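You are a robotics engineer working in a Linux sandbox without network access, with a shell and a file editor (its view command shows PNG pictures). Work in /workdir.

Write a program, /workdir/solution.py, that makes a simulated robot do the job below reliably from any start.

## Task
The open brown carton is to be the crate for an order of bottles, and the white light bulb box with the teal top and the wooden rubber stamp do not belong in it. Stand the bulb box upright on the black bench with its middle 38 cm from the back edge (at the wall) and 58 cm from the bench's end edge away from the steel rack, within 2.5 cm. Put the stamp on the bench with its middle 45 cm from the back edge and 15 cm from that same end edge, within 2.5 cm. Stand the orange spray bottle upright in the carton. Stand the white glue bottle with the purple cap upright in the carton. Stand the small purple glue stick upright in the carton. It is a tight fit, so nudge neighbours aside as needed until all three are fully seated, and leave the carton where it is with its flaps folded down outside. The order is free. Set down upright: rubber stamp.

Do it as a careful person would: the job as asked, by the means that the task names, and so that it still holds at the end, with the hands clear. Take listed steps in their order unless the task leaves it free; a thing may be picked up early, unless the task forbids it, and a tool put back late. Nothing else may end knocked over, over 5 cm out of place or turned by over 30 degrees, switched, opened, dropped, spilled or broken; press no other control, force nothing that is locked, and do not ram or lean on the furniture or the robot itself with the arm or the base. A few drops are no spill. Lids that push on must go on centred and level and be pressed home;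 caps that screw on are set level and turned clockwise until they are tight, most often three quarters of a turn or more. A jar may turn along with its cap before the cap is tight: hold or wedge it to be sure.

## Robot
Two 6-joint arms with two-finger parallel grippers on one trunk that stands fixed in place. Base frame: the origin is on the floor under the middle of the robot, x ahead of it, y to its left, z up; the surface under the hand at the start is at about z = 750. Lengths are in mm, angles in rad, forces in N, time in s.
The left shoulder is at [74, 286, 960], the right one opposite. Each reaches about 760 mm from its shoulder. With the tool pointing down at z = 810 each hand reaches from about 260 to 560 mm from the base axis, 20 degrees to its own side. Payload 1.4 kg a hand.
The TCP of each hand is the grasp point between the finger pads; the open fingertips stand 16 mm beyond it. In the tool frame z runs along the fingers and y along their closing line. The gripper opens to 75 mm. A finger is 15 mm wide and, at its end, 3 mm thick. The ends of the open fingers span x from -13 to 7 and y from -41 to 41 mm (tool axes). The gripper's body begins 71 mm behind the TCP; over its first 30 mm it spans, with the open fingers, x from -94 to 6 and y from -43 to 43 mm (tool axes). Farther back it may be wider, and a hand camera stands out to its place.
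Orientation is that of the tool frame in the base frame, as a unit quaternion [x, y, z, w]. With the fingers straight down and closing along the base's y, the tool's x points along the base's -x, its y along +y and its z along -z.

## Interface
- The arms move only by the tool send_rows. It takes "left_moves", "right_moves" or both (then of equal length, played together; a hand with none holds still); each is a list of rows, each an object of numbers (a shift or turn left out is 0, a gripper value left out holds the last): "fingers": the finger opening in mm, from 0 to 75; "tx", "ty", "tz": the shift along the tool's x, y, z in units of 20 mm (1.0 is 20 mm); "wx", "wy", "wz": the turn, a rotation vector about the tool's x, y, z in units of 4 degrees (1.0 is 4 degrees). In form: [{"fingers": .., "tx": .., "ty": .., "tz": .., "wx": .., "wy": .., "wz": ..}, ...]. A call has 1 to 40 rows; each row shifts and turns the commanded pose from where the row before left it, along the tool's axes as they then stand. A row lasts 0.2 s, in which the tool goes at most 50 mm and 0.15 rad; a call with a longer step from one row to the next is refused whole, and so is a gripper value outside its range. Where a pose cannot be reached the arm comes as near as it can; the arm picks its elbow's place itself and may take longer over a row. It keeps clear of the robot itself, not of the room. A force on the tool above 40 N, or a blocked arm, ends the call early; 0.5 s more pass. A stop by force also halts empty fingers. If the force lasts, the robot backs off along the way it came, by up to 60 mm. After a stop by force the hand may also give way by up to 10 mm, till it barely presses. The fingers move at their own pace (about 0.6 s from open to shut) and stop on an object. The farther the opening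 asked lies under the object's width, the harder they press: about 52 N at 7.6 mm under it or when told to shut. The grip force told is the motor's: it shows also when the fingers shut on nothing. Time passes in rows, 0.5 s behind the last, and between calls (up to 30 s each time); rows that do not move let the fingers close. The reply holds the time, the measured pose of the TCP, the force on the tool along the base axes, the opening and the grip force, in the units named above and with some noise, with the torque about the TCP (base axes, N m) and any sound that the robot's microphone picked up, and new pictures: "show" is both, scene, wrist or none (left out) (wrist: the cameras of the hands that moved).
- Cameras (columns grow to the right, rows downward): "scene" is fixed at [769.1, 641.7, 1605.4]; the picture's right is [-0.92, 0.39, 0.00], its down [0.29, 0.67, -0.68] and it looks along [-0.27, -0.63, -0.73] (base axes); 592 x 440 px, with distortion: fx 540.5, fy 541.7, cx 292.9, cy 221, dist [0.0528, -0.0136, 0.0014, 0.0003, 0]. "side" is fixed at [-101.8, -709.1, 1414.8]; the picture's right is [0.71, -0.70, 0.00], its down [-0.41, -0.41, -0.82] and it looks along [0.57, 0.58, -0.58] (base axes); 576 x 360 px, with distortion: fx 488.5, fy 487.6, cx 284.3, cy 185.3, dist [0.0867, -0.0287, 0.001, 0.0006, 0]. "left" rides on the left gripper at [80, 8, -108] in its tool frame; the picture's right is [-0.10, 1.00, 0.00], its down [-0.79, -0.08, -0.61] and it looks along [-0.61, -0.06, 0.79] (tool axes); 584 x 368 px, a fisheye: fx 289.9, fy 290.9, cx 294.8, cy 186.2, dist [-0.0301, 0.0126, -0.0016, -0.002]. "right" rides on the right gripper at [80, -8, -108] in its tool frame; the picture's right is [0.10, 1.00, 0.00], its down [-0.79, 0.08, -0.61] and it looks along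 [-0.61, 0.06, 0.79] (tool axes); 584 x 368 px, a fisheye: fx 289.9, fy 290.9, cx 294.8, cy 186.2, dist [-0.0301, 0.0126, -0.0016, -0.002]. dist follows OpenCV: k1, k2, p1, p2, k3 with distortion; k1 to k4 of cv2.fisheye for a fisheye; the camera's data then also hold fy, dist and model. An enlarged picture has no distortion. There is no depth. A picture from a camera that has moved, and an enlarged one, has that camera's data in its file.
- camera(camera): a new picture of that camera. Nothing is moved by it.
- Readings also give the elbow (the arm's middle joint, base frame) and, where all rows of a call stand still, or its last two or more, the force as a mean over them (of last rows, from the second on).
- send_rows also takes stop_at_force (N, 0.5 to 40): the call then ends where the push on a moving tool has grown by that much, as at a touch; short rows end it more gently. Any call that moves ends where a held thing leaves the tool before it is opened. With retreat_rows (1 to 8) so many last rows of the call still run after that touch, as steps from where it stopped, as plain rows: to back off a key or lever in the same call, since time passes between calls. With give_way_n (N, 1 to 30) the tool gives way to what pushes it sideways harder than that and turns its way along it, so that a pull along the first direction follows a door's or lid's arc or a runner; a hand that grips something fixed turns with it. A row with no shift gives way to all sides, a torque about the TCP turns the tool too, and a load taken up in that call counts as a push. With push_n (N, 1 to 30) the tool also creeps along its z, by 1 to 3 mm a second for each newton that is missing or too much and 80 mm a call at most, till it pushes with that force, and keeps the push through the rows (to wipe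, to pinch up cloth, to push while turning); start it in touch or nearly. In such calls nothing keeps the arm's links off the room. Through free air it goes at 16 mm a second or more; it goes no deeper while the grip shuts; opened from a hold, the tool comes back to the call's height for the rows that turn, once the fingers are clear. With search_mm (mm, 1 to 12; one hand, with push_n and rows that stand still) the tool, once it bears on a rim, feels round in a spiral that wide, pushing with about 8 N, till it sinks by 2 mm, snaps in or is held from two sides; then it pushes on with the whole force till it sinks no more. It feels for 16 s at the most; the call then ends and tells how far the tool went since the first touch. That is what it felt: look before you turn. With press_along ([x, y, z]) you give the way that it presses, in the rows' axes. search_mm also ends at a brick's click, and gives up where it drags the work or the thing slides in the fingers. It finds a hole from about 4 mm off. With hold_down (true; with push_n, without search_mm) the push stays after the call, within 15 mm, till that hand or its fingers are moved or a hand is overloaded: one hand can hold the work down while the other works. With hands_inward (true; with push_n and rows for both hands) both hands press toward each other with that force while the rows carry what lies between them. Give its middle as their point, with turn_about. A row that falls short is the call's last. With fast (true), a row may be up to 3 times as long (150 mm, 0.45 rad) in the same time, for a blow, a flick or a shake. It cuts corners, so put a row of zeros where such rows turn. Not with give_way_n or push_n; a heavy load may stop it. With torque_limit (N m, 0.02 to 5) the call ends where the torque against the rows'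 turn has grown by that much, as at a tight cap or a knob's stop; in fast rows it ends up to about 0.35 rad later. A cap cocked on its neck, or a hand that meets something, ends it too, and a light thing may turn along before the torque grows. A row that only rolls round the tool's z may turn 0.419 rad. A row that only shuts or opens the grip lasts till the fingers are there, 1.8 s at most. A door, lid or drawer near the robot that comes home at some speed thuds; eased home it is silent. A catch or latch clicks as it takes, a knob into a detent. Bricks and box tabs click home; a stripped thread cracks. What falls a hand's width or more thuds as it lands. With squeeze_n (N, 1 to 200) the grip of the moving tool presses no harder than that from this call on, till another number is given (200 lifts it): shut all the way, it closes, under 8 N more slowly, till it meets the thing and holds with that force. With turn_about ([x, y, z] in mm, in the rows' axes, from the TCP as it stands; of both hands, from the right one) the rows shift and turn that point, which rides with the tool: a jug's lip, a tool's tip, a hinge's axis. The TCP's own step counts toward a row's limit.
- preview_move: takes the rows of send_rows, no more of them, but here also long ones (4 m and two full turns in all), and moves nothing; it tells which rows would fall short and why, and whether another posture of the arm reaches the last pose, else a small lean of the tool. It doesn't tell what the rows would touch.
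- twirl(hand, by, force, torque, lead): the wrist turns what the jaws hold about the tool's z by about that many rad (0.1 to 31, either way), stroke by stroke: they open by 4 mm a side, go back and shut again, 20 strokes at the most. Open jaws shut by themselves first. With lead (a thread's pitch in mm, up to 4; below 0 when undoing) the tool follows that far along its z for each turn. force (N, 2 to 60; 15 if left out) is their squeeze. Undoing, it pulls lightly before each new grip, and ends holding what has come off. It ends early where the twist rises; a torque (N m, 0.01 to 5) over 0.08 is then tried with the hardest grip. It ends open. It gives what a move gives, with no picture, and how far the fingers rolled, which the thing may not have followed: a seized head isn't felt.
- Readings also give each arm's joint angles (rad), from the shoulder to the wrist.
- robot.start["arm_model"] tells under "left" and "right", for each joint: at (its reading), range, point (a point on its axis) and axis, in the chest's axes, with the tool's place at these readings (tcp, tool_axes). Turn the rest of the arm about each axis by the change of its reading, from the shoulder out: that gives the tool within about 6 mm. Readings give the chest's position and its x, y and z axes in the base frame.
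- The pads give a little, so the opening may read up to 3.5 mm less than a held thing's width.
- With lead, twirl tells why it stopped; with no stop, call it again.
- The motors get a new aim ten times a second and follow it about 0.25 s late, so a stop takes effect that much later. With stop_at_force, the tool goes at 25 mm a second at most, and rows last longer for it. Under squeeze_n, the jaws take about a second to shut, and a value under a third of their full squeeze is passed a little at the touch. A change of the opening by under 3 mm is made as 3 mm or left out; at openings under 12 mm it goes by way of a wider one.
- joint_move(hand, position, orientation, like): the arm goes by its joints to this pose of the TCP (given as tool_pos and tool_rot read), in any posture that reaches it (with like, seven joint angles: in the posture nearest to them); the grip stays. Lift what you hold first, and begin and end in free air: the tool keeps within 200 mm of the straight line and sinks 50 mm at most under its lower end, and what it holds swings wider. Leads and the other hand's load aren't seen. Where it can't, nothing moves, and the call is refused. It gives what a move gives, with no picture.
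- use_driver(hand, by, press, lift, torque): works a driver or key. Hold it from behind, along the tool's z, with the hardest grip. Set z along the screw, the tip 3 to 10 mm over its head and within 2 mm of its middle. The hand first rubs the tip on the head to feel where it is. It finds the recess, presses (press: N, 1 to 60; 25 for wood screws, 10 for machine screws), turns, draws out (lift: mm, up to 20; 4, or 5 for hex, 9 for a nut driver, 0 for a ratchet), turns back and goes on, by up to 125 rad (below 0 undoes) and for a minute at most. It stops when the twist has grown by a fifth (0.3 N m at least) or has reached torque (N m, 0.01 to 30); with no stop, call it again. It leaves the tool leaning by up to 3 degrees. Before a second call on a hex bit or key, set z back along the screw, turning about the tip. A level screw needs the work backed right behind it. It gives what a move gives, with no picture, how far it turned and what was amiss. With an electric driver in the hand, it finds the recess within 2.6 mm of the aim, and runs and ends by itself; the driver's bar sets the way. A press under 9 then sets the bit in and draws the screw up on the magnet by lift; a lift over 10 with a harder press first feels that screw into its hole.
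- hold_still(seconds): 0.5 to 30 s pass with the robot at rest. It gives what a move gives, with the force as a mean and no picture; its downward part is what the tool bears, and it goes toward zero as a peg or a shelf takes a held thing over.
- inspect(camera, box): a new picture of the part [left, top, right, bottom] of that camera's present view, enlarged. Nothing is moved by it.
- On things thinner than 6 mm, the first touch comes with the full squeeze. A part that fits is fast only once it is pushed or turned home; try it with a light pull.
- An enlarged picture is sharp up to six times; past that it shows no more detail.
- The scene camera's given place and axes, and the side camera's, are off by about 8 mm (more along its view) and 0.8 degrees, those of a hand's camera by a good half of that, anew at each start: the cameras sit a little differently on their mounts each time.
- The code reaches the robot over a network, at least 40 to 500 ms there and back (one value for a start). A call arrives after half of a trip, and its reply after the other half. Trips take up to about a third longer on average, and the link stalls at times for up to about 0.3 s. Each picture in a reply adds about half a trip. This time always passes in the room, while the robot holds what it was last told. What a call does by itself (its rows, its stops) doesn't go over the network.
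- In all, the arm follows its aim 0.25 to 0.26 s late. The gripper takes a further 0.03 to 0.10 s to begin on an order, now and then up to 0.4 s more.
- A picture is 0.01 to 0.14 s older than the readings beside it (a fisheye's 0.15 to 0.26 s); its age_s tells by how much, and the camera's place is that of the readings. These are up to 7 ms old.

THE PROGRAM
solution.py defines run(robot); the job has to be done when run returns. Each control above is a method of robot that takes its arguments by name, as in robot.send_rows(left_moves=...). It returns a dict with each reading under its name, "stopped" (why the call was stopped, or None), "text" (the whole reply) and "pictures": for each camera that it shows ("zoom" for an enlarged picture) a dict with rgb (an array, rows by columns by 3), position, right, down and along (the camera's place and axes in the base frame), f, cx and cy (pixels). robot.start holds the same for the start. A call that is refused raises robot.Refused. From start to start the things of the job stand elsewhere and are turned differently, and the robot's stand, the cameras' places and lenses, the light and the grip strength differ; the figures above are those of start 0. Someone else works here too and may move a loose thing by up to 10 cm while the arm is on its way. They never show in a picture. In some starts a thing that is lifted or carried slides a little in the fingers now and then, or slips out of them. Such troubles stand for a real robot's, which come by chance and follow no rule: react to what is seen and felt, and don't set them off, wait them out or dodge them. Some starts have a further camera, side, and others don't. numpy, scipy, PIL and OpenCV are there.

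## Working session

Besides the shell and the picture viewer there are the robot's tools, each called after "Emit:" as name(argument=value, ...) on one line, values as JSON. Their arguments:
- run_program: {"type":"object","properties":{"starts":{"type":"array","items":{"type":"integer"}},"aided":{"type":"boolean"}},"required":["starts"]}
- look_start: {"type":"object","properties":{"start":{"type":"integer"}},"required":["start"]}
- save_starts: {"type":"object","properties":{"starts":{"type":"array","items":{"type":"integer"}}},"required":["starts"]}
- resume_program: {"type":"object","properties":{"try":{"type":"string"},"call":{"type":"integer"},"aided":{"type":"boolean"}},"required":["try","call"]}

Start 0 reads:
t: 0.0
left_tool_pos: [269.7, 46.8, 978.7]
left_tool_rot: [0.003, 1.0, 0.0, 0.004]
left_wrist_force: [-0.2, 0.5, -0.4]
left_moment: [0.04, -0.03, 0.0]
left_grip_width: 75.1
left_grasp_force: 0.1
left_joint angles: [0.787, 0.328, 0.0, 1.447, 1.361, 1.576, 0.782]
left_elbow: [133.8, 226.0, 1210.0]
right_tool_pos: [307.7, -299.0, 975.5]
right_tool_rot: [-0.003, 1.0, 0.003, 0.006]
right_wrist_force: [0.7, -0.4, -0.2]
right_moment: [-0.03, 0.03, -0.02]
right_grip_width: 75.1
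right_grasp_force: 0.1
right_joint angles: [0.0, 0.065, 0.0, 1.775, 1.29, 1.566, -0.003]
right_elbow: [97.0, -300.0, 1222.8]
chest position: [0.1, -0.0, 960.0]
chest axes: [[1.0, 0.0, 0.0], [0.0, 1.0, 0.0], [0.0, 0.0, 1.0]]
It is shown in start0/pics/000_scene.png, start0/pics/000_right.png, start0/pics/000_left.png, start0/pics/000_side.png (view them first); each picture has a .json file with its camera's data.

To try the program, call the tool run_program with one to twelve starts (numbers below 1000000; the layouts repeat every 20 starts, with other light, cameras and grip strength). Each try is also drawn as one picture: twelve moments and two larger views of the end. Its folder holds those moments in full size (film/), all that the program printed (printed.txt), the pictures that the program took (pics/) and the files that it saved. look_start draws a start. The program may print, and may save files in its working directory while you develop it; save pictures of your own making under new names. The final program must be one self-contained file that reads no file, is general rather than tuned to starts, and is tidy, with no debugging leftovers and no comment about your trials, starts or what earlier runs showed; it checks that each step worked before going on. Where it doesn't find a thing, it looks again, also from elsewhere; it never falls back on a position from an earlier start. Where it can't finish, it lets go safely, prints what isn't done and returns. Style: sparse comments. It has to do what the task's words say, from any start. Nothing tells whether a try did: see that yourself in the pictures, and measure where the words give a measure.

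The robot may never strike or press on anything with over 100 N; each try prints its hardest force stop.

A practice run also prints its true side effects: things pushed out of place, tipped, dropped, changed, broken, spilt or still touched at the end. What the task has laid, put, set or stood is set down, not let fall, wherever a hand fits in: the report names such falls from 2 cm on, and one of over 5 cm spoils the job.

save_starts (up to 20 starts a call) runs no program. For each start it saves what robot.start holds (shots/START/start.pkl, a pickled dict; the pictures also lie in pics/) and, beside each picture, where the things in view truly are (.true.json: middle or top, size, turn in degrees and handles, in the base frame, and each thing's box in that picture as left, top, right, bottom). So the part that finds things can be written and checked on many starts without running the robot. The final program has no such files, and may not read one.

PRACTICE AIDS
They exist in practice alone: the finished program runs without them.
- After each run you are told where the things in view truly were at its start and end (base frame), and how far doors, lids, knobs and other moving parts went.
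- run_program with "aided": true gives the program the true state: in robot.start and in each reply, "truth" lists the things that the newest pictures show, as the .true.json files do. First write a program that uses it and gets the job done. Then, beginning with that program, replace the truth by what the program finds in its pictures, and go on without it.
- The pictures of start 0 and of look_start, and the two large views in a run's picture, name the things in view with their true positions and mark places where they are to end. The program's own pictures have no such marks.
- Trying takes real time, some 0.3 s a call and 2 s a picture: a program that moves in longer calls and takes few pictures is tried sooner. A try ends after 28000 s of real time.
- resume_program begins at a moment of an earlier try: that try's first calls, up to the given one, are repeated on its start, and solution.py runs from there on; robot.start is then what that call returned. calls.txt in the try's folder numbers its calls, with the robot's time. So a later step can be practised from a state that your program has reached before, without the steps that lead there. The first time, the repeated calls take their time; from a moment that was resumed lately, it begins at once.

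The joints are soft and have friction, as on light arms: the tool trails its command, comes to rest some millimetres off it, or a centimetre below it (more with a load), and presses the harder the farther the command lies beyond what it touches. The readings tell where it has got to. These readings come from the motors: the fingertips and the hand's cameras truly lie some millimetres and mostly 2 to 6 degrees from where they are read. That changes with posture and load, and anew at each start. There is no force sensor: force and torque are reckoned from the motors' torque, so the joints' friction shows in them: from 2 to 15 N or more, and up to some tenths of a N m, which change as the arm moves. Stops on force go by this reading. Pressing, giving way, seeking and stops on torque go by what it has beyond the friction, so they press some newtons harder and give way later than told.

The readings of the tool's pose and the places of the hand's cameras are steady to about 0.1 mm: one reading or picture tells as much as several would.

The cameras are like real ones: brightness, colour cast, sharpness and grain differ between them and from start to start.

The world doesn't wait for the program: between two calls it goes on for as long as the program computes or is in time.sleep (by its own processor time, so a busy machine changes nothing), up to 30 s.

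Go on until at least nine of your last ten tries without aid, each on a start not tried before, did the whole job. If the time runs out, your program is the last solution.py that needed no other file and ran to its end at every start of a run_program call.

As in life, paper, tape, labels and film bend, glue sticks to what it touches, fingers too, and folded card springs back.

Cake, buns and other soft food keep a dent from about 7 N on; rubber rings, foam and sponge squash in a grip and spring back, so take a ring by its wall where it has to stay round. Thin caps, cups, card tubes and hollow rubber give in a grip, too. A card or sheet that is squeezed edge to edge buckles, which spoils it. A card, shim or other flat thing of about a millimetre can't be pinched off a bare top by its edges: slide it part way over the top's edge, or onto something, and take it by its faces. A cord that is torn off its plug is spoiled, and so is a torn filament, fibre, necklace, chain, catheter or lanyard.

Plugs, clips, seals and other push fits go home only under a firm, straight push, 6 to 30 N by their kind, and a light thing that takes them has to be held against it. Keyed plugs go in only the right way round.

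```bash
cd /workdir; ls -laR . | head -50; nproc; free -g; python3 -c "import cv2, numpy, scipy; print(cv2.__version__, numpy.__version__, scipy.__version__)"; for f in start0/pics/*.json; do echo $f; cat $f; echo; done
```

```text
.:
total 16
drwxr-xr-x  4 agent agent 4096 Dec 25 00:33 .
drwxr-xr-x 22 root  root  4096 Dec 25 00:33 ..
drwxr-xr-x  2 agent agent 4096 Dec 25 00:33 pics
drwxr-xr-x  3 agent agent 4096 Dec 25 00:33 start0

./pics:
total 8
drwxr-xr-x 2 agent agent 4096 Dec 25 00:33 .
drwxr-xr-x 4 agent agent 4096 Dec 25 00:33 ..

./start0:
total 12
drwxr-xr-x 3 agent agent 4096 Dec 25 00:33 .
drwxr-xr-x 4 agent agent 4096 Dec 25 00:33 ..
drwxr-xr-x 2 agent agent 4096 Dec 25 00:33 pics

./start0/pics:
total 1212
drwxr-xr-x 2 agent agent   4096 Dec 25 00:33 .
drwxr-xr-x 3 agent agent   4096 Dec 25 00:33 ..
-rw-r--r-- 1 agent agent    272 Jan  1  1970 000_left.json
-rw-r--r-- 1 agent agent 307910 Jan  1  1970 000_left.png
-rw-r--r-- 1 agent agent    274 Jan  1  1970 000_right.json
-rw-r--r-- 1 agent agent 286632 Jan  1  1970 000_right.png
-rw-r--r-- 1 agent agent    274 Jan  1  1970 000_scene.json
-rw-r--r-- 1 agent agent 345093 Jan  1  1970 000_scene.png
-rw-r--r-- 1 agent agent    274 Jan  1  1970 000_side.json
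-rw-r--r-- 1 agent agent 269693 Jan  1  1970 000_side.png
2
               total        used        free      shared  buff/cache   available
Mem:               3           0           3           0           0           3
Swap:              0           0           0
4.12.0 2.3.5 1.16.1
start0/pics/000_left.json
{"position": [189.2, 55.5, 1085.2], "right": [0.1029, 0.9947, 0.0003], "down": [0.7813, -0.081, 0.6189], "along": [0.6156, -0.0634, -0.7855], "f": 289.9, "cx": 294.8, "cy": 186.2, "fy": 290.9, "dist": [-0.0301, 0.0126, -0.0016, -0.002], "model": "fisheye", "age_s": 0.207}
start0/pics/000_right.json
{"position": [226.8, -308.4, 1083.1], "right": [-0.1015, 0.9949, 0.0048], "down": [0.7792, 0.0765, 0.6222], "along": [0.6185, 0.0669, -0.7829], "f": 289.9, "cx": 294.8, "cy": 186.2, "fy": 290.9, "dist": [-0.0301, 0.0126, -0.0016, -0.002], "model": "fisheye", "age_s": 0.233}
start0/pics/000_scene.json
{"position": [769.1, 641.7, 1605.4], "right": [-0.9205, 0.3907, 0.0], "down": [0.2859, 0.6736, -0.6815], "along": [-0.2663, -0.6274, -0.7318], "f": 540.5, "cx": 292.9, "cy": 221.0, "fy": 541.7, "dist": [0.0528, -0.0136, 0.0014, 0.0003, 0], "model": "radial", "age_s": 0.087}
start0/pics/000_side.json
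{"position": [-101.8, -709.1, 1414.8], "right": [0.7105, -0.7037, 0.0], "down": [-0.4056, -0.4096, -0.8172], "along": [0.575, 0.5806, -0.5764], "f": 488.5, "cx": 284.3, "cy": 185.3, "fy": 487.6, "dist": [0.0867, -0.0287, 0.001, 0.0006, 0], "model": "radial", "age_s": 0.115}
```

View /workdir/start0/pics/000_scene.png

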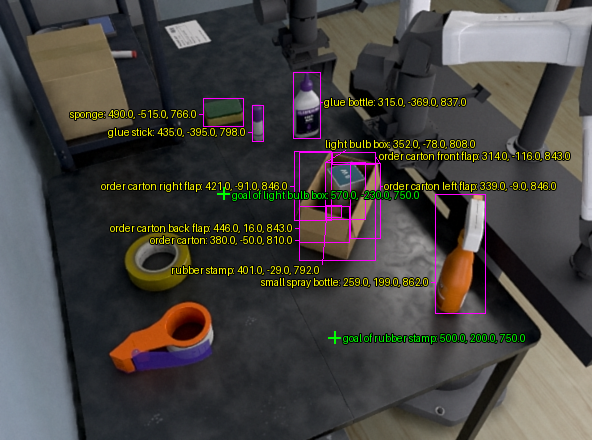

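View /workdir/start0/pics/000_side.png

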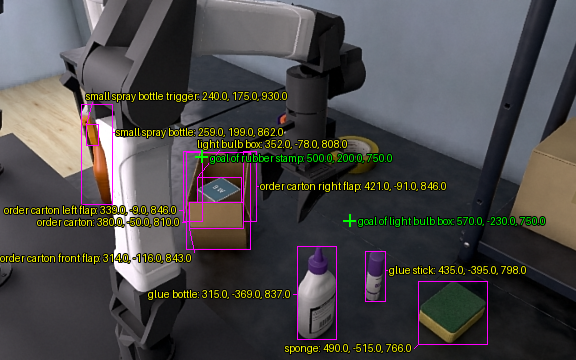

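View /workdir/start0/pics/000_left.png

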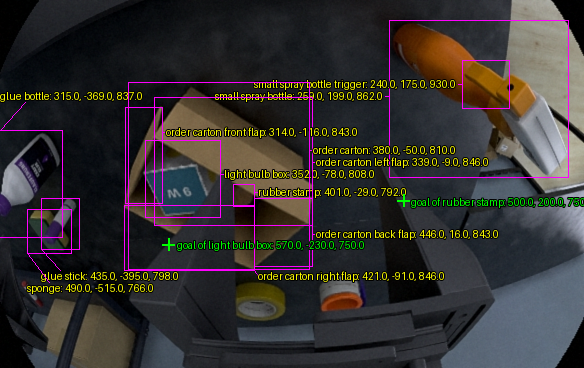

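View /workdir/start0/pics/000_right.png

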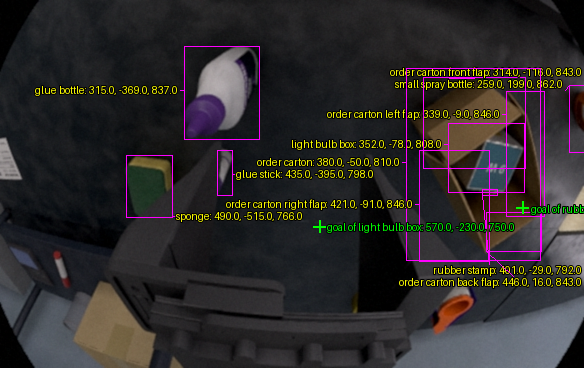

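Emit:
save_starts(starts=[0,1,2,3,4,5,6,7,8,9,10,11,12,13,14,15,16,17,18,19])

```text
shots/0: start.pkl, pics/000_scene.true.json, pics/000_right.true.json, pics/000_left.true.json, pics/000_side.true.json
shots/1: start.pkl, pics/000_scene.true.json, pics/000_right.true.json, pics/000_left.true.json, pics/000_side.true.json
shots/2: start.pkl, pics/000_scene.true.json, pics/000_right.true.json, pics/000_left.true.json, pics/000_side.true.json
shots/3: start.pkl, pics/000_scene.true.json, pics/000_right.true.json, pics/000_left.true.json, pics/000_side.true.json
shots/4: start.pkl, pics/000_scene.true.json, pics/000_right.true.json, pics/000_left.true.json, pics/000_side.true.json
shots/5: start.pkl, pics/000_scene.true.json, pics/000_right.true.json, pics/000_left.true.json, pics/000_side.true.json
shots/6: start.pkl, pics/000_scene.true.json, pics/000_right.true.json, pics/000_left.true.json, pics/000_side.true.json
shots/7: start.pkl, pics/000_scene.true.json, pics/000_right.true.json, pics/000_left.true.json, pics/000_side.true.json
shots/8: start.pkl, pics/000_scene.true.json, pics/000_right.true.json, pics/000_left.true.json, pics/000_side.true.json
shots/9: start.pkl, pics/000_scene.true.json, pics/000_right.true.json, pics/000_left.true.json, pics/000_side.true.json
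shots/10: start.pkl, pics/000_scene.true.json, pics/000_right.true.json, pics/000_left.true.json, pics/000_side.true.json
shots/11: start.pkl, pics/000_scene.true.json, pics/000_right.true.json, pics/000_left.true.json, pics/000_side.true.json
shots/12: start.pkl, pics/000_scene.true.json, pics/000_right.true.json, pics/000_left.true.json, pics/000_side.true.json
shots/13: start.pkl, pics/000_scene.true.json, pics/000_right.true.json, pics/000_left.true.json, pics/000_side.true.json
shots/14: start.pkl, pics/000_scene.true.json, pics/000_right.true.json, pics/000_left.true.json, pics/000_side.true.json
shots/15: start.pkl, pics/000_scene.true.json, pics/000_right.true.json, pics/000_left.true.json, pics/000_side.true.json
shots/16: start.pkl, pics/000_scene.true.json, pics/000_right.true.json, pics/000_left.true.json, pics/000_side.true.json
shots/17: start.pkl, pics/000_scene.true.json, pics/000_right.true.json, pics/000_left.true.json, pics/000_side.true.json
shots/18: start.pkl, pics/000_scene.true.json, pics/000_right.true.json, pics/000_left.true.json, pics/000_side.true.json
shots/19: start.pkl, pics/000_scene.true.json, pics/000_right.true.json, pics/000_left.true.json, pics/000_side.true.json
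```

```bash
cd /workdir; ls shots/0 shots/0/pics; cat shots/0/pics/000_scene.true.json; echo; python3 -c "
import pickle
d=pickle.load(open('shots/0/start.pkl','rb'))
for k,v in d.items():
    if k=='pictures':
        for c,p in v.items():
            print(c,{a:(b.shape if a=='rgb' else b) for a,b in p.items()})
    else: print(k,repr(v))
"
```

```text
shots/0:
pics
start.pkl

shots/0/pics:
000_left.json
000_left.png
000_left.true.json
000_right.json
000_right.png
000_right.true.json
000_scene.json
000_scene.png
000_scene.true.json
000_side.json
000_side.png
000_side.true.json
{"time_s": 0.0, "things": [{"name": "light bulb box", "centre": [352.0, -78.0, 808.0], "size": [60.0, 60.0, 109.0], "yaw": -90.0, "tilt": 0, "foot_top_z": [753.0, 863.0], "box": [325, 162, 365, 219]}, {"name": "black bench top", "top": [660.0, -60.0, 750.0], "size": [740.0, 480.0], "yaw": -90.0}, {"name": "rubber stamp", "centre": [401.0, -29.0, 792.0], "size": [62.0, 32.0, 78.0], "yaw": -90.0, "tilt": 0, "foot_top_z": [753.0, 831.0], "handles": [[401.0, -29.0, 814.0]], "box": [326, 205, 341, 217]}, {"name": "small spray bottle", "centre": [259.0, 199.0, 862.0], "size": [99.0, 52.0, 225.0], "yaw": 52.0, "tilt": 0, "foot_top_z": [750.0, 975.0], "box": [435, 194, 485, 313]}, {"name": "glue bottle", "centre": [315.0, -369.0, 837.0], "size": [66.0, 42.0, 175.0], "yaw": 179.0, "tilt": 0, "foot_top_z": [750.0, 925.0], "box": [293, 72, 320, 138]}, {"name": "glue stick", "centre": [435.0, -395.0, 798.0], "size": [25.0, 24.0, 97.0], "yaw": -2.0, "tilt": 0, "foot_top_z": [750.0, 847.0], "box": [252, 105, 263, 141]}, {"name": "small spray bottle trigger", "centre": [240.0, 175.0, 930.0], "handles": [[236.0, 170.0, 925.0]], "moves": "turns", "axis": [0.79, -0.62, 0.0], "pivot": [242.0, 179.0, 953.0], "now":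 -0.0, "shut_open": [0.0, 20.0]}, {"name": "order carton left flap", "centre": [339.0, -9.0, 846.0], "handles": [[335.0, -5.0, 828.0]], "moves": "turns", "axis": [-0.71, -0.71, 0.0], "pivot": [343.0, -13.0, 871.0], "now": 255.0, "shut_open": [0.0, 125.0], "box": [350, 163, 380, 238]}, {"name": "order carton front flap", "centre": [314.0, -116.0, 843.0], "handles": [[311.0, -119.0, 824.0]], "moves": "turns", "axis": [0.71, -0.71, 0.0], "pivot": [318.0, -112.0, 868.0], "now": 255.0, "shut_open": [0.0, 125.0], "box": [332, 152, 375, 164]}, {"name": "order carton back flap", "centre": [446.0, 16.0, 843.0], "handles": [[449.0, 19.0, 824.0]], "moves": "turns", "axis": [-0.71, 0.71, 0.0], "pivot": [442.0, 12.0, 868.0], "now": 255.0, "shut_open": [0.0, 125.0], "box": [299, 206, 349, 242]}, {"name": "order carton", "centre": [380.0, -50.0, 810.0], "size": [105.0, 175.0, 120.0], "yaw": -45.0, "tilt": 0, "foot_top_z": [750.0, 870.0], "box": [299, 152, 375, 260]}, {"name": "order carton right flap", "centre": [421.0, -91.0, 846.0], "handles": [[425.0, -95.0, 828.0]], "moves": "turns", "axis": [0.71, 0.71, 0.0], "pivot": [417.0, -87.0, 871.0], "now": 255.0, "shut_open": [0.0, 125.0], "box": [294, 151, 331, 220]}, {"name": "sponge", "centre": [490.0, -515.0, 766.0], "corners": [[537.0, -489.0, 753.0], [448.0, -481.0, 753.0], [443.0, -541.0, 753.0], [532.0, -549.0, 767.0]], "top_z": 782.0, "box": [203, 98, 243, 126]}]}
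stopped None
text 't: 0.0\nleft_tool_pos: [269.7, 46.8, 978.7]\nleft_tool_rot: [0.003, 1.0, 0.0, 0.004]\nleft_wrist_force: [-0.2, 0.5, -0.4]\nleft_moment: [0.04, -0.03, 0.0]\nleft_grip_width: 75.1\nleft_grasp_force: 0.1\nleft_joint angles: [0.787, 0.328, 0.0, 1.447, 1.361, 1.576, 0.782]\nleft_elbow: [133.8, 226.0, 1210.0]\nright_tool_pos: [307.7, -299.0, 975.5]\nright_tool_rot: [-0.003, 1.0, 0.003, 0.006]\nright_wrist_force: [0.7, -0.4, -0.2]\nright_moment: [-0.03, 0.03, -0.02]\nright_grip_width: 75.1\nright_grasp_force: 0.1\nright_joint angles: [0.0, 0.065, 0.0, 1.775, 1.29, 1.566, -0.003]\nright_elbow: [97.0, -300.0, 1222.8]\nchest position: [0.1, -0.0, 960.0]\nchest axes: [[1.0, 0.0, 0.0], [0.0, 1.0, 0.0], [0.0, 0.0, 1.0]]'
t 0.0
left_tool_pos [269.7, 46.8, 978.7]
left_tool_rot [0.003, 1.0, 0.0, 0.004]
left_wrist_force [-0.2, 0.5, -0.4]
left_moment [0.04, -0.03, 0.0]
left_grip_width 75.1
left_grasp_force 0.1
left_joint angles [0.787, 0.328, 0.0, 1.447, 1.361, 1.576, 0.782]
left_elbow [133.8, 226.0, 1210.0]
right_tool_pos [307.7, -299.0, 975.5]
right_tool_rot [-0.003, 1.0, 0.003, 0.006]
right_wrist_force [0.7, -0.4, -0.2]
right_moment [-0.03, 0.03, -0.02]
right_grip_width 75.1
right_grasp_force 0.1
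right_joint angles [0.0, 0.065, 0.0, 1.775, 1.29, 1.566, -0.003]
right_elbow [97.0, -300.0, 1222.8]
chest position [0.1, -0.0, 960.0]
chest axes [[1.0, 0.0, 0.0], [0.0, 1.0, 0.0], [0.0, 0.0, 1.0]]
scene {'position': array([ 769.1,  641.7, 1605.4]), 'right': array([-0.9205,  0.3907,  0.    ]), 'down': array([ 0.2859,  0.6736, -0.6815]), 'along': array([-0.2663, -0.6274, -0.7318]), 'f': 540.5, 'cx': 292.9, 'cy': 221.0, 'fy': 541.7, 'dist': array([ 0.0528, -0.0136,  0.0014,  0.0003,  0.    ]), 'model': 'radial', 'age_s': 0.087, 'rgb': (440, 592, 3)}
right {'position': array([ 226.8, -308.4, 1083.1]), 'right': array([-0.1015,  0.9949,  0.0048]), 'down': array([0.7792, 0.0765, 0.6222]), 'along': array([ 0.6185,  0.0669, -0.7829]), 'f': 289.9, 'cx': 294.8, 'cy': 186.2, 'fy': 290.9, 'dist': array([-0.0301,  0.0126, -0.0016, -0.002 ]), 'model': 'fisheye', 'age_s': 0.233, 'rgb': (368, 584, 3)}
left {'position': array([ 189.2,   55.5, 1085.2]), 'right': array([1.029e-01, 9.947e-01, 3.000e-04]), 'down': array([ 0.7813, -0.081 ,  0.6189]), 'along': array([ 0.6156, -0.0634, -0.7855]), 'f': 289.9, 'cx': 294.8, 'cy': 186.2, 'fy': 290.9, 'dist': array([-0.0301,  0.0126, -0.0016, -0.002 ]), 'model': 'fisheye', 'age_s': 0.207, 'rgb': (368, 584, 3)}
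side {'position': array([-101.8, -709.1, 1414.8]), 'right': array([ 0.7105, -0.7037,  0.    ]), 'down': array([-0.4056, -0.4096, -0.8172]), 'along': array([ 0.575 ,  0.5806, -0.5764]), 'f': 488.5, 'cx': 284.3, 'cy': 185.3, 'fy': 487.6, 'dist': array([ 0.0867, -0.0287,  0.001 ,  0.0006,  0.    ]), 'model': 'radial', 'age_s': 0.115, 'rgb': (360, 576, 3)}
arm_model {'left': {'at': [0.78714, 0.3276, 0.0, 1.44618, 1.36153, 1.57621, 0.78226], 'range': [[-2.58309, 3.01942], [-1.53589, 2.05949], [0.0, 0.0], [0.03491, 3.05433], [-1.53589, 1.53589], [0.03491, 3.10669], [-2.05949, 2.05949]], 'point': [[60.0, 300.0, -40.9], [74.1, 285.8, 0.0], [74.1, 285.8, 0.0], [134.0, 225.6, 250.0], [312.0, 47.1, 259.4], [340.2, 18.8, 185.6], [312.6, 46.8, 150.1]], 'axis': [[0.0, 0.0, -1.0], [0.7084, 0.7058, 0.0], [0.0, 0.0, 0.0], [0.7084, 0.7058, 0.0], [0.7084, 0.7058, 0.0], [0.7058, -0.7084, 0.0063], [-0.0083, 0.0006, 1.0]], 'slides': [False, False, False, False, False, False, False], 'tcp': [269.7, 46.9, 18.7], 'tool_axes': [[-1.0, 0.0049, -0.0083], [0.0049, 1.0, -0.0006], [0.0083, -0.0006, -1.0]]}, 'right': {'at': [0.0007, 0.06405, 0.0, 1.77535, 1.29015, 1.56469, -0.00384], 'range': [[-2.58309, 3.01942], [-1.53589, 2.05949], [0.0, 0.0], [0.03491, 3.05433], [-1.53589, 1.53589], [0.03491, 3.10669], [-2.05949, 2.05949]], 'point': [[60.0, -300.0, -40.9], [80.0, -300.0, 0.0], [80.0, -300.0, 0.0], [96.9, -299.9, 263.5], [349.1, -299.8, 256.3], [389.4, -299.8, 182.8], [350.4, -299.6, 147.0]], 'axis': [[0.0, 0.0, 1.0], [-0.0007, 1.0, 0.0], [0.0, 0.0, 0.0], [-0.0007, 1.0, 0.0], [-0.0007, 1.0, 0.0], [-0.9999, -0.0007, -0.012], [0.012, 0.0061, -0.9999]], 'slides': [False, False, False, False, False, False, False], 'tcp': [307.9, -299.0, 15.5], 'tool_axes': [[-0.9999, -0.0046, -0.012], [-0.0046, 1.0, 0.006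], [0.012, 0.0061, -0.9999]]}}
```

```bash
cd /workdir; mkdir -p dev; cat > dev/summ.py <<'E'
import json,pickle,glob,sys
for s in range(20):
    d=pickle.load(open(f'shots/{s}/start.pkl','rb'))
    T={}
    for f in sorted(glob.glob(f'shots/{s}/pics/*.true.json')):
        for t in json.load(open(f))['things']:
            T.setdefault(t['name'],t)
    print('==',s,[k for k in ('scene','side','left','right') if k in d], d['left_tool_pos'],d['right_tool_pos'],d['chest position'], d['scene']['position'], d['scene']['rgb'].shape)
    for n,t in sorted(T.items()):
        if 'flap' in n or 'trigger' in n: continue
        print('   ',n,t.get('centre',t.get('top')),t.get('size'),t.get('yaw'),t.get('foot_top_z'))
E
python3 dev/summ.py
```

```text
Traceback (most recent call last):
  File "/workdir/dev/summ.py", line 8, in <module>
    print('==',s,[k for k in ('scene','side','left','right') if k in d], d['left_tool_pos'],d['right_tool_pos'],d['chest position'], d['scene']['position'], d['scene']['rgb'].shape)
                                                                                                                                     ~^^^^^^^^^
KeyError: 'scene'
```

```bash
cd /workdir; cat > dev/mont.py <<'E'
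import pickle,cv2,numpy as np,sys
cam=sys.argv[1]; out=sys.argv[2]; ss=[int(a) for a in sys.argv[3:]]
ims=[]
for s in ss:
    d=pickle.load(open(f'shots/{s}/start.pkl','rb'))
    im=np.zeros((450,640,3),np.uint8)
    if cam in d:
        r=d[cam]['rgb'][:450,:640]; im[:r.shape[0],:r.shape[1]]=r
    cv2.putText(im,str(s),(5,20),0,0.7,(255,255,0),2)
    ims.append(im)
while len(ims)%3: ims.append(np.zeros_like(ims[0]))
M=np.vstack([np.hstack(ims[i:i+3]) for i in range(0,len(ims),3)])
cv2.imwrite(out,M[...,::-1])
E
python3 dev/mont.py scene dev/m1.png 0 1 2 3 4 5 6 7 8; python3 dev/mont.py scene dev/m2.png 9 10 11 12 13 14 15 16 17 18 19
```

```text
(no output)
```

```bash
cd /workdir; sed -i "s/if k in d\]/if k in d['pictures']]/; s/d\['scene'\]/d['pictures']['scene']/g" dev/summ.py; python3 dev/summ.py; sed -i "s/d=pickle.load(open(f'shots\/{s}\/start.pkl','rb'))/d=pickle.load(open(f'shots\/{s}\/start.pkl','rb'))['pictures']/" dev/mont.py; python3 dev/mont.py scene dev/m1.png 0 1 2 3 4 5 6 7 8; python3 dev/mont.py scene dev/m2.png 9 10 11 12 13 14 15 16 17 18 19
```

```text
== 0 ['scene', 'side', 'left', 'right'] [269.7, 46.8, 978.7] [307.7, -299.0, 975.5] [0.1, -0.0, 960.0] [ 769.1  641.7 1605.4] (440, 592, 3)
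    black bench top [660.0, -60.0, 750.0] [740.0, 480.0] -90.0 None
    glue bottle [315.0, -369.0, 837.0] [66.0, 42.0, 175.0] 179.0 [750.0, 925.0]
    glue stick [435.0, -395.0, 798.0] [25.0, 24.0, 97.0] -2.0 [750.0, 847.0]
    light bulb box [352.0, -78.0, 808.0] [60.0, 60.0, 109.0] -90.0 [753.0, 863.0]
    order carton [380.0, -50.0, 810.0] [105.0, 175.0, 120.0] -45.0 [750.0, 870.0]
    rubber stamp [401.0, -29.0, 792.0] [62.0, 32.0, 78.0] -90.0 [753.0, 831.0]
    small spray bottle [259.0, 199.0, 862.0] [99.0, 52.0, 225.0] 52.0 [750.0, 975.0]
    sponge [490.0, -515.0, 766.0] None None None
== 1 ['scene', 'side', 'left', 'right'] [293.2, 162.1, 1001.1] [307.9, -300.3, 1000.7] [0.1, -0.1, 959.9] [ 781.5  763.7 1605.4] (440, 592, 3)
    black bench top [710.0, 40.0, 750.0] [740.0, 480.0] -90.0 None
    glue bottle [376.0, -227.0, 837.0] [66.0, 42.0, 175.0] -126.0 [750.0, 925.0]
    glue stick [478.0, -126.0, 798.0] [25.0, 24.0, 97.0] -12.0 [750.0, 847.0]
    light bulb box [402.0, 22.0, 808.0] [60.0, 60.0, 109.0] -90.0 [753.0, 863.0]
    order carton [430.0, 50.0, 810.0] [105.0, 175.0, 120.0] -45.0 [750.0, 870.0]
    rubber stamp [451.0, 71.0, 792.0] [62.0, 32.0, 78.0] -90.0 [753.0, 831.0]
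    small spray bottle [320.0, 239.0, 862.0] [99.0, 52.0, 225.0] 166.0 [750.0, 975.0]
    sponge [540.0, -415.0, 766.0] None None None
== 2 ['scene', 'side', 'left', 'right'] [294.2, 156.4, 977.9] [309.7, -126.0, 978.3] [-0.0, 0.2, 960.1] [ 809.9  917.6 1997.1] (440, 592, 3)
    black bench top [760.0, 90.0, 750.0] [740.0, 480.0] -90.0 None
    glue bottle [382.0, -69.0, 837.0] [66.0, 42.0, 175.0] 169.0 [750.0, 925.0]
    glue stick [669.0, -224.0, 798.0] [25.0, 24.0, 97.0] 158.0 [750.0, 847.0]
    light bulb box [452.0, 72.0, 808.0] [60.0, 60.0, 109.0] -90.0 [753.0, 863.0]
    order carton [480.0, 100.0, 754.0] [97.0, 167.0] -45.0 None
    rubber stamp [501.0, 121.0, 792.0] [62.0, 32.0, 78.0] -90.0 [753.0, 831.0]
    small spray bottle [468.0, 282.0, 862.0] [99.0, 52.0, 225.0] -149.0 [750.0, 975.0]
    sponge [590.0, -365.0, 766.0] None None None
== 3 ['scene', 'side', 'left', 'right'] [263.0, 76.8, 977.7] [304.6, -145.3, 981.3] [0.2, -0.0, 960.1] [ 595.5  591.6 1747.8] (440, 592, 3)
    black bench top [710.0, -10.0, 750.0] [740.0, 480.0] -90.0 None
    glue bottle [311.0, -154.0, 837.0] [66.0, 42.0, 175.0] 14.0 [750.0, 925.0]
    glue stick [463.0, -353.0, 798.0] [25.0, 24.0, 97.0] -166.0 [750.0, 847.0]
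    light bulb box [402.0, -28.0, 808.0] [60.0, 60.0, 109.0] -90.0 [753.0, 863.0]
    order carton [430.0, 0.0, 754.0] [97.0, 167.0] -45.0 None
    rubber stamp [451.0, 21.0, 792.0] [62.0, 32.0, 78.0] -90.0 [753.0, 831.0]
    small spray bottle [313.0, 172.0, 862.0] [99.0, 52.0, 225.0] 170.0 [750.0, 975.0]
== 4 ['scene', 'side', 'left', 'right'] [299.0, 143.1, 977.1] [292.0, -159.8, 1017.1] [-0.1, -0.1, 960.0] [ 406.8  843.  1979.9] (440, 592, 3)
    black bench top [760.0, -10.0, 750.0] [740.0, 480.0] -90.0 None
    glue bottle [357.0, -296.0, 837.0] [66.0, 42.0, 175.0] 138.0 [750.0, 925.0]
    glue stick [568.0, -132.0, 798.0] [25.0, 24.0, 97.0] 86.0 [750.0, 847.0]
    light bulb box [452.0, -28.0, 808.0] [60.0, 60.0, 109.0] -90.0 [753.0, 863.0]
    order carton [480.0, 0.0, 810.0] [105.0, 175.0, 120.0] -45.0 [750.0, 870.0]
    rubber stamp [501.0, 21.0, 792.0] [62.0, 32.0, 78.0] -90.0 [753.0, 831.0]
    small spray bottle [453.0, 244.0, 862.0] [99.0, 52.0, 225.0] 71.0 [750.0, 975.0]
== 5 ['scene', 'side', 'left', 'right'] [271.3, 34.9, 978.6] [309.3, -244.0, 1005.6] [0.1, -0.0, 959.9] [ 527.7  972.3 1814.2] (440, 592, 3)
    black bench top [660.0, -60.0, 750.0] [740.0, 480.0] -90.0 None
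    glue bottle [335.0, -353.0, 837.0] [66.0, 42.0, 175.0] -63.0 [750.0, 925.0]
    glue stick [470.0, -419.0, 798.0] [25.0, 24.0, 97.0] 23.0 [750.0, 847.0]
    light bulb box [352.0, -78.0, 808.0] [60.0, 60.0, 109.0] -90.0 [753.0, 863.0]
    order carton [380.0, -50.0, 810.0] [105.0, 175.0, 120.0] -45.0 [750.0, 870.0]
    rubber stamp [401.0, -29.0, 792.0] [62.0, 32.0, 78.0] -90.0 [753.0, 831.0]
    small spray bottle [391.0, 158.0, 862.0] [99.0, 52.0, 225.0] -128.0 [750.0, 975.0]
    sponge [490.0, -515.0, 766.0] None None None
== 6 ['scene', 'side', 'left', 'right'] [314.7, 107.5, 978.7] [314.0, -110.8, 978.1] [-0.1, 0.2, 959.8] [ 821.9  947.7 1927.4] (440, 592, 3)
    black bench top [760.0, 40.0, 750.0] [740.0, 480.0] -90.0 None
    glue bottle [341.0, -243.0, 837.0] [66.0, 42.0, 175.0] 177.0 [750.0, 925.0]
    glue stick [684.0, -242.0, 798.0] [25.0, 24.0, 97.0] -90.0 [750.0, 847.0]
    light bulb box [452.0, 22.0, 808.0] [60.0, 60.0, 109.0] -90.0 [753.0, 863.0]
    order carton [480.0, 50.0, 754.0] [97.0, 167.0] -45.0 None
    rubber stamp [501.0, 71.0, 792.0] [62.0, 32.0, 78.0] -90.0 [753.0, 831.0]
    small spray bottle [417.0, 294.0, 862.0] [99.0, 52.0, 225.0] -84.0 [750.0, 975.0]
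== 7 ['scene', 'side', 'left', 'right'] [299.1, 146.6, 977.0] [258.2, -83.8, 1010.9] [0.0, 0.0, 960.0] [ 739.8  735.3 1697.2] (440, 592, 3)
    black bench top [760.0, 90.0, 750.0] [740.0, 480.0] -90.0 None
    glue bottle [381.0, -179.0, 837.0] [66.0, 42.0, 175.0] -104.0 [750.0, 925.0]
    glue stick [663.0, -271.0, 798.0] [25.0, 24.0, 97.0] -69.0 [750.0, 847.0]
    light bulb box [452.0, 72.0, 808.0] [60.0, 60.0, 109.0] -90.0 [753.0, 863.0]
    order carton [480.0, 100.0, 754.0] [97.0, 167.0] -45.0 None
    rubber stamp [501.0, 121.0, 792.0] [62.0, 32.0, 78.0] -90.0 [753.0, 831.0]
    small spray bottle [362.0, 348.0, 862.0] [99.0, 52.0, 225.0] -9.0 [750.0, 975.0]
== 8 ['scene', 'side', 'left', 'right'] [257.0, 94.8, 1023.5] [310.0, -124.1, 978.2] [-0.0, 0.0, 960.1] [ 727.3 1054.5 1813.4] (440, 592, 3)
    black bench top [760.0, 40.0, 750.0] [740.0, 480.0] -90.0 None
    glue bottle [391.0, -281.0, 837.0] [66.0, 42.0, 175.0] 23.0 [750.0, 925.0]
    glue stick [553.0, -337.0, 798.0] [25.0, 24.0, 97.0] -167.0 [750.0, 847.0]
    light bulb box [452.0, 22.0, 808.0] [60.0, 60.0, 109.0] -90.0 [753.0, 863.0]
    order carton [480.0, 50.0, 810.0] [105.0, 175.0, 120.0] -45.0 [750.0, 870.0]
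    rubber stamp [501.0, 71.0, 792.0] [62.0, 32.0, 78.0] -90.0 [753.0, 831.0]
    small spray bottle [456.0, 366.0, 862.0] [99.0, 52.0, 225.0] -21.0 [750.0, 975.0]
== 9 ['scene', 'side', 'left', 'right'] [268.6, 52.1, 978.2] [285.1, -173.0, 1022.3] [-0.1, 0.1, 959.7] [ 841.4  702.5 1572.9] (440, 592, 3)
    black bench top [810.0, -60.0, 750.0] [740.0, 480.0] -90.0 None
    glue bottle [426.0, -308.0, 837.0] [66.0, 42.0, 175.0] 144.0 [750.0, 925.0]
    glue stick [743.0, -291.0, 798.0] [25.0, 24.0, 97.0] -148.0 [750.0, 847.0]
    light bulb box [502.0, -78.0, 808.0] [60.0, 60.0, 109.0] -90.0 [753.0, 863.0]
    order carton [530.0, -50.0, 810.0] [105.0, 175.0, 120.0] -45.0 [750.0, 870.0]
    rubber stamp [551.0, -29.0, 792.0] [62.0, 32.0, 78.0] -90.0 [753.0, 831.0]
    small spray bottle [457.0, 148.0, 862.0] [99.0, 52.0, 225.0] -66.0 [750.0, 975.0]
== 10 ['scene', 'side', 'left', 'right'] [317.2, 99.3, 978.2] [283.8, -173.1, 978.0] [0.0, 0.0, 960.0] [ 421.3 -843.8 1503.5] (440, 592, 3)
    black bench top [660.0, -10.0, 750.0] [740.0, 480.0] -90.0 None
    glue bottle [250.0, -317.0, 837.0] [66.0, 42.0, 175.0] -136.0 [750.0, 925.0]
    glue stick [429.0, -303.0, 798.0] [25.0, 24.0, 97.0] 31.0 [750.0, 847.0]
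    light bulb box [352.0, -28.0, 808.0] [60.0, 60.0, 109.0] -90.0 [753.0, 863.0]
    order carton [380.0, 0.0, 754.0] [97.0, 167.0] -45.0 None
    rubber stamp [401.0, 21.0, 792.0] [62.0, 32.0, 78.0] -90.0 [753.0, 831.0]
    small spray bottle [368.0, 186.0, 862.0] [99.0, 52.0, 225.0] 67.0 [750.0, 975.0]
    sponge [490.0, -465.0, 766.0] None None None
== 11 ['scene', 'side', 'left', 'right'] [291.5, 160.6, 977.7] [308.1, -123.8, 977.5] [-0.2, -0.0, 960.1] [ 627.3  719.9 1675.1] (440, 592, 3)
    black bench top [660.0, 40.0, 750.0] [740.0, 480.0] -90.0 None
    glue bottle [392.0, -284.0, 837.0] [66.0, 42.0, 175.0] -167.0 [750.0, 925.0]
    glue stick [412.0, -107.0, 798.0] [25.0, 24.0, 97.0] -59.0 [750.0, 847.0]
    light bulb box [352.0, 22.0, 808.0] [60.0, 60.0, 109.0] -90.0 [753.0, 863.0]
    order carton [380.0, 50.0, 754.0] [97.0, 167.0] -45.0 None
    rubber stamp [401.0, 71.0, 792.0] [62.0, 32.0, 78.0] -90.0 [753.0, 831.0]
    small spray bottle [401.0, 244.0, 862.0] [99.0, 52.0, 225.0] -34.0 [750.0, 975.0]
    sponge [490.0, -415.0, 766.0] None None None
== 12 ['scene', 'side', 'left', 'right'] [273.7, 17.6, 979.0] [285.7, -272.0, 977.6] [-0.0, 0.0, 960.0] [ 767.5  651.4 1597.2] (440, 592, 3)
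    black bench top [710.0, -60.0, 750.0] [740.0, 480.0] -90.0 None
    glue bottle [434.0, -415.0, 837.0] [66.0, 42.0, 175.0] -42.0 [750.0, 925.0]
    glue stick [510.0, -432.0, 798.0] [25.0, 24.0, 97.0] -125.0 [750.0, 847.0]
    light bulb box [402.0, -78.0, 808.0] [60.0, 60.0, 109.0] -90.0 [753.0, 863.0]
    order carton [430.0, -50.0, 810.0] [105.0, 175.0, 120.0] -45.0 [750.0, 870.0]
    rubber stamp [451.0, -29.0, 792.0] [62.0, 32.0, 78.0] -90.0 [753.0, 831.0]
    small spray bottle [323.0, 241.0, 862.0] [99.0, 52.0, 225.0] -103.0 [750.0, 975.0]
    sponge [540.0, -515.0, 766.0] None None None
== 13 ['scene', 'side', 'left', 'right'] [270.3, 45.9, 978.7] [277.8, -184.1, 1017.8] [-0.1, -0.1, 960.1] [ 270.7 -899.  1470.7] (440, 592, 3)
    black bench top [760.0, -110.0, 750.0] [740.0, 480.0] -90.0 None
    glue bottle [412.0, -248.0, 837.0] [66.0, 42.0, 175.0] 5.0 [750.0, 925.0]
    glue stick [607.0, -471.0, 798.0] [25.0, 24.0, 97.0] 83.0 [750.0, 847.0]
    light bulb box [452.0, -128.0, 808.0] [60.0, 60.0, 109.0] -90.0 [753.0, 863.0]
    order carton [480.0, -100.0, 810.0] [105.0, 175.0, 120.0] -45.0 [750.0, 870.0]
    rubber stamp [501.0, -79.0, 792.0] [62.0, 32.0, 78.0] -90.0 [753.0, 831.0]
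    small spray bottle [462.0, 205.0, 862.0] [99.0, 52.0, 225.0] -78.0 [750.0, 975.0]
== 14 ['scene', 'side', 'left', 'right'] [249.9, 111.4, 1018.5] [306.0, -302.3, 1018.1] [0.1, -0.2, 960.1] [ 684.   797.1 2025.1] (440, 592, 3)
    black bench top [710.0, -10.0, 750.0] [740.0, 480.0] -90.0 None
    glue bottle [286.0, -220.0, 837.0] [66.0, 42.0, 175.0] -61.0 [750.0, 925.0]
    glue stick [489.0, -163.0, 798.0] [25.0, 24.0, 97.0] -74.0 [750.0, 847.0]
    light bulb box [402.0, -28.0, 808.0] [60.0, 60.0, 109.0] -90.0 [753.0, 863.0]
    order carton [430.0, 0.0, 754.0] [97.0, 167.0] -45.0 None
    rubber stamp [451.0, 21.0, 792.0] [62.0, 32.0, 78.0] -90.0 [753.0, 831.0]
    small spray bottle [317.0, 258.0, 862.0] [99.0, 52.0, 225.0] 161.0 [750.0, 975.0]
    sponge [540.0, -465.0, 766.0] None None None
== 15 ['scene', 'side', 'left', 'right'] [269.1, 49.8, 979.1] [323.7, -228.8, 977.7] [0.2, -0.1, 960.0] [ 656.6  601.4 1672.2] (440, 592, 3)
    black bench top [610.0, -60.0, 750.0] [740.0, 480.0] -90.0 None
    glue bottle [267.0, -330.0, 837.0] [66.0, 42.0, 175.0] 112.0 [750.0, 925.0]
    glue stick [400.0, -206.0, 798.0] [25.0, 24.0, 97.0] -157.0 [750.0, 847.0]
    light bulb box [302.0, -78.0, 808.0] [60.0, 60.0, 109.0] -90.0 [753.0, 863.0]
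    order carton [330.0, -50.0, 810.0] [105.0, 175.0, 120.0] -45.0 [750.0, 870.0]
    rubber stamp [351.0, -29.0, 792.0] [62.0, 32.0, 78.0] -90.0 [753.0, 831.0]
    small spray bottle [263.0, 175.0, 862.0] [99.0, 52.0, 225.0] 173.0 [750.0, 975.0]
    sponge [440.0, -515.0, 766.0] None None None
== 16 ['scene', 'side', 'left', 'right'] [270.8, 37.3, 978.7] [329.3, -216.7, 977.8] [0.0, -0.1, 960.0] [ 826.8  903.5 1800.8] (440, 592, 3)
    black bench top [710.0, -110.0, 750.0] [740.0, 480.0] -90.0 None
    glue bottle [372.0, -270.0, 837.0] [66.0, 42.0, 175.0] 30.0 [750.0, 925.0]
    glue stick [482.0, -249.0, 798.0] [25.0, 24.0, 97.0] -28.0 [750.0, 847.0]
    light bulb box [402.0, -128.0, 808.0] [60.0, 60.0, 109.0] -90.0 [753.0, 863.0]
    order carton [430.0, -100.0, 810.0] [105.0, 175.0, 120.0] -45.0 [750.0, 870.0]
    rubber stamp [451.0, -79.0, 792.0] [62.0, 32.0, 78.0] -90.0 [753.0, 831.0]
    small spray bottle [282.0, 157.0, 862.0] [99.0, 52.0, 225.0] 167.0 [750.0, 975.0]
== 17 ['scene', 'side', 'left', 'right'] [344.0, 195.4, 977.8] [315.5, -112.3, 977.9] [-0.1, 0.1, 960.0] [ 663.  -564.4 1740.1] (440, 592, 3)
    black bench top [710.0, 40.0, 750.0] [740.0, 480.0] -90.0 None
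    glue bottle [256.0, -130.0, 837.0] [66.0, 42.0, 175.0] -112.0 [750.0, 925.0]
    glue stick [552.0, -146.0, 798.0] [25.0, 24.0, 97.0] -103.0 [750.0, 847.0]
    light bulb box [402.0, 22.0, 808.0] [60.0, 60.0, 109.0] -90.0 [753.0, 863.0]
    order carton [430.0, 50.0, 754.0] [97.0, 167.0] -45.0 None
    rubber stamp [451.0, 71.0, 792.0] [62.0, 32.0, 78.0] -90.0 [753.0, 831.0]
    small spray bottle [369.0, 286.0, 862.0] [99.0, 52.0, 225.0] 31.0 [750.0, 975.0]
    sponge [540.0, -415.0, 766.0] None None None
== 18 ['scene', 'side', 'left', 'right'] [312.0, 121.1, 977.8] [298.3, -150.1, 977.7] [-0.1, 0.1, 960.0] [ 713.4  654.6 1696.8] (440, 592, 3)
    black bench top [810.0, -10.0, 750.0] [740.0, 480.0] -90.0 None
    glue bottle [504.0, -284.0, 837.0] [66.0, 42.0, 175.0] -177.0 [750.0, 925.0]
    glue stick [572.0, -143.0, 798.0] [25.0, 24.0, 97.0] -20.0 [750.0, 847.0]
    light bulb box [502.0, -28.0, 808.0] [60.0, 60.0, 109.0] -90.0 [753.0, 863.0]
    order carton [530.0, 0.0, 754.0] [97.0, 167.0] -45.0 None
    rubber stamp [551.0, 21.0, 792.0] [62.0, 32.0, 78.0] -90.0 [753.0, 831.0]
    small spray bottle [361.0, 273.0, 862.0] [99.0, 52.0, 225.0] -116.0 [750.0, 975.0]
== 19 ['scene', 'side', 'left', 'right'] [303.2, 135.9, 978.2] [261.2, -76.4, 978.2] [0.0, -0.1, 959.9] [ 809.   823.8 1557.2] (440, 592, 3)
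    black bench top [810.0, 40.0, 750.0] [740.0, 480.0] -90.0 None
    glue bottle [424.0, -238.0, 837.0] [66.0, 42.0, 175.0] -98.0 [750.0, 925.0]
    glue stick [643.0, -154.0, 798.0] [25.0, 24.0, 97.0] -168.0 [750.0, 847.0]
    light bulb box [502.0, 22.0, 808.0] [60.0, 60.0, 109.0] -90.0 [753.0, 863.0]
    order carton [530.0, 50.0, 810.0] [105.0, 175.0, 120.0] -45.0 [750.0, 870.0]
    rubber stamp [551.0, 71.0, 792.0] [62.0, 32.0, 78.0] -90.0 [753.0, 831.0]
    small spray bottle [517.0, 360.0, 862.0] [99.0, 52.0, 225.0] -161.0 [750.0, 975.0]
```

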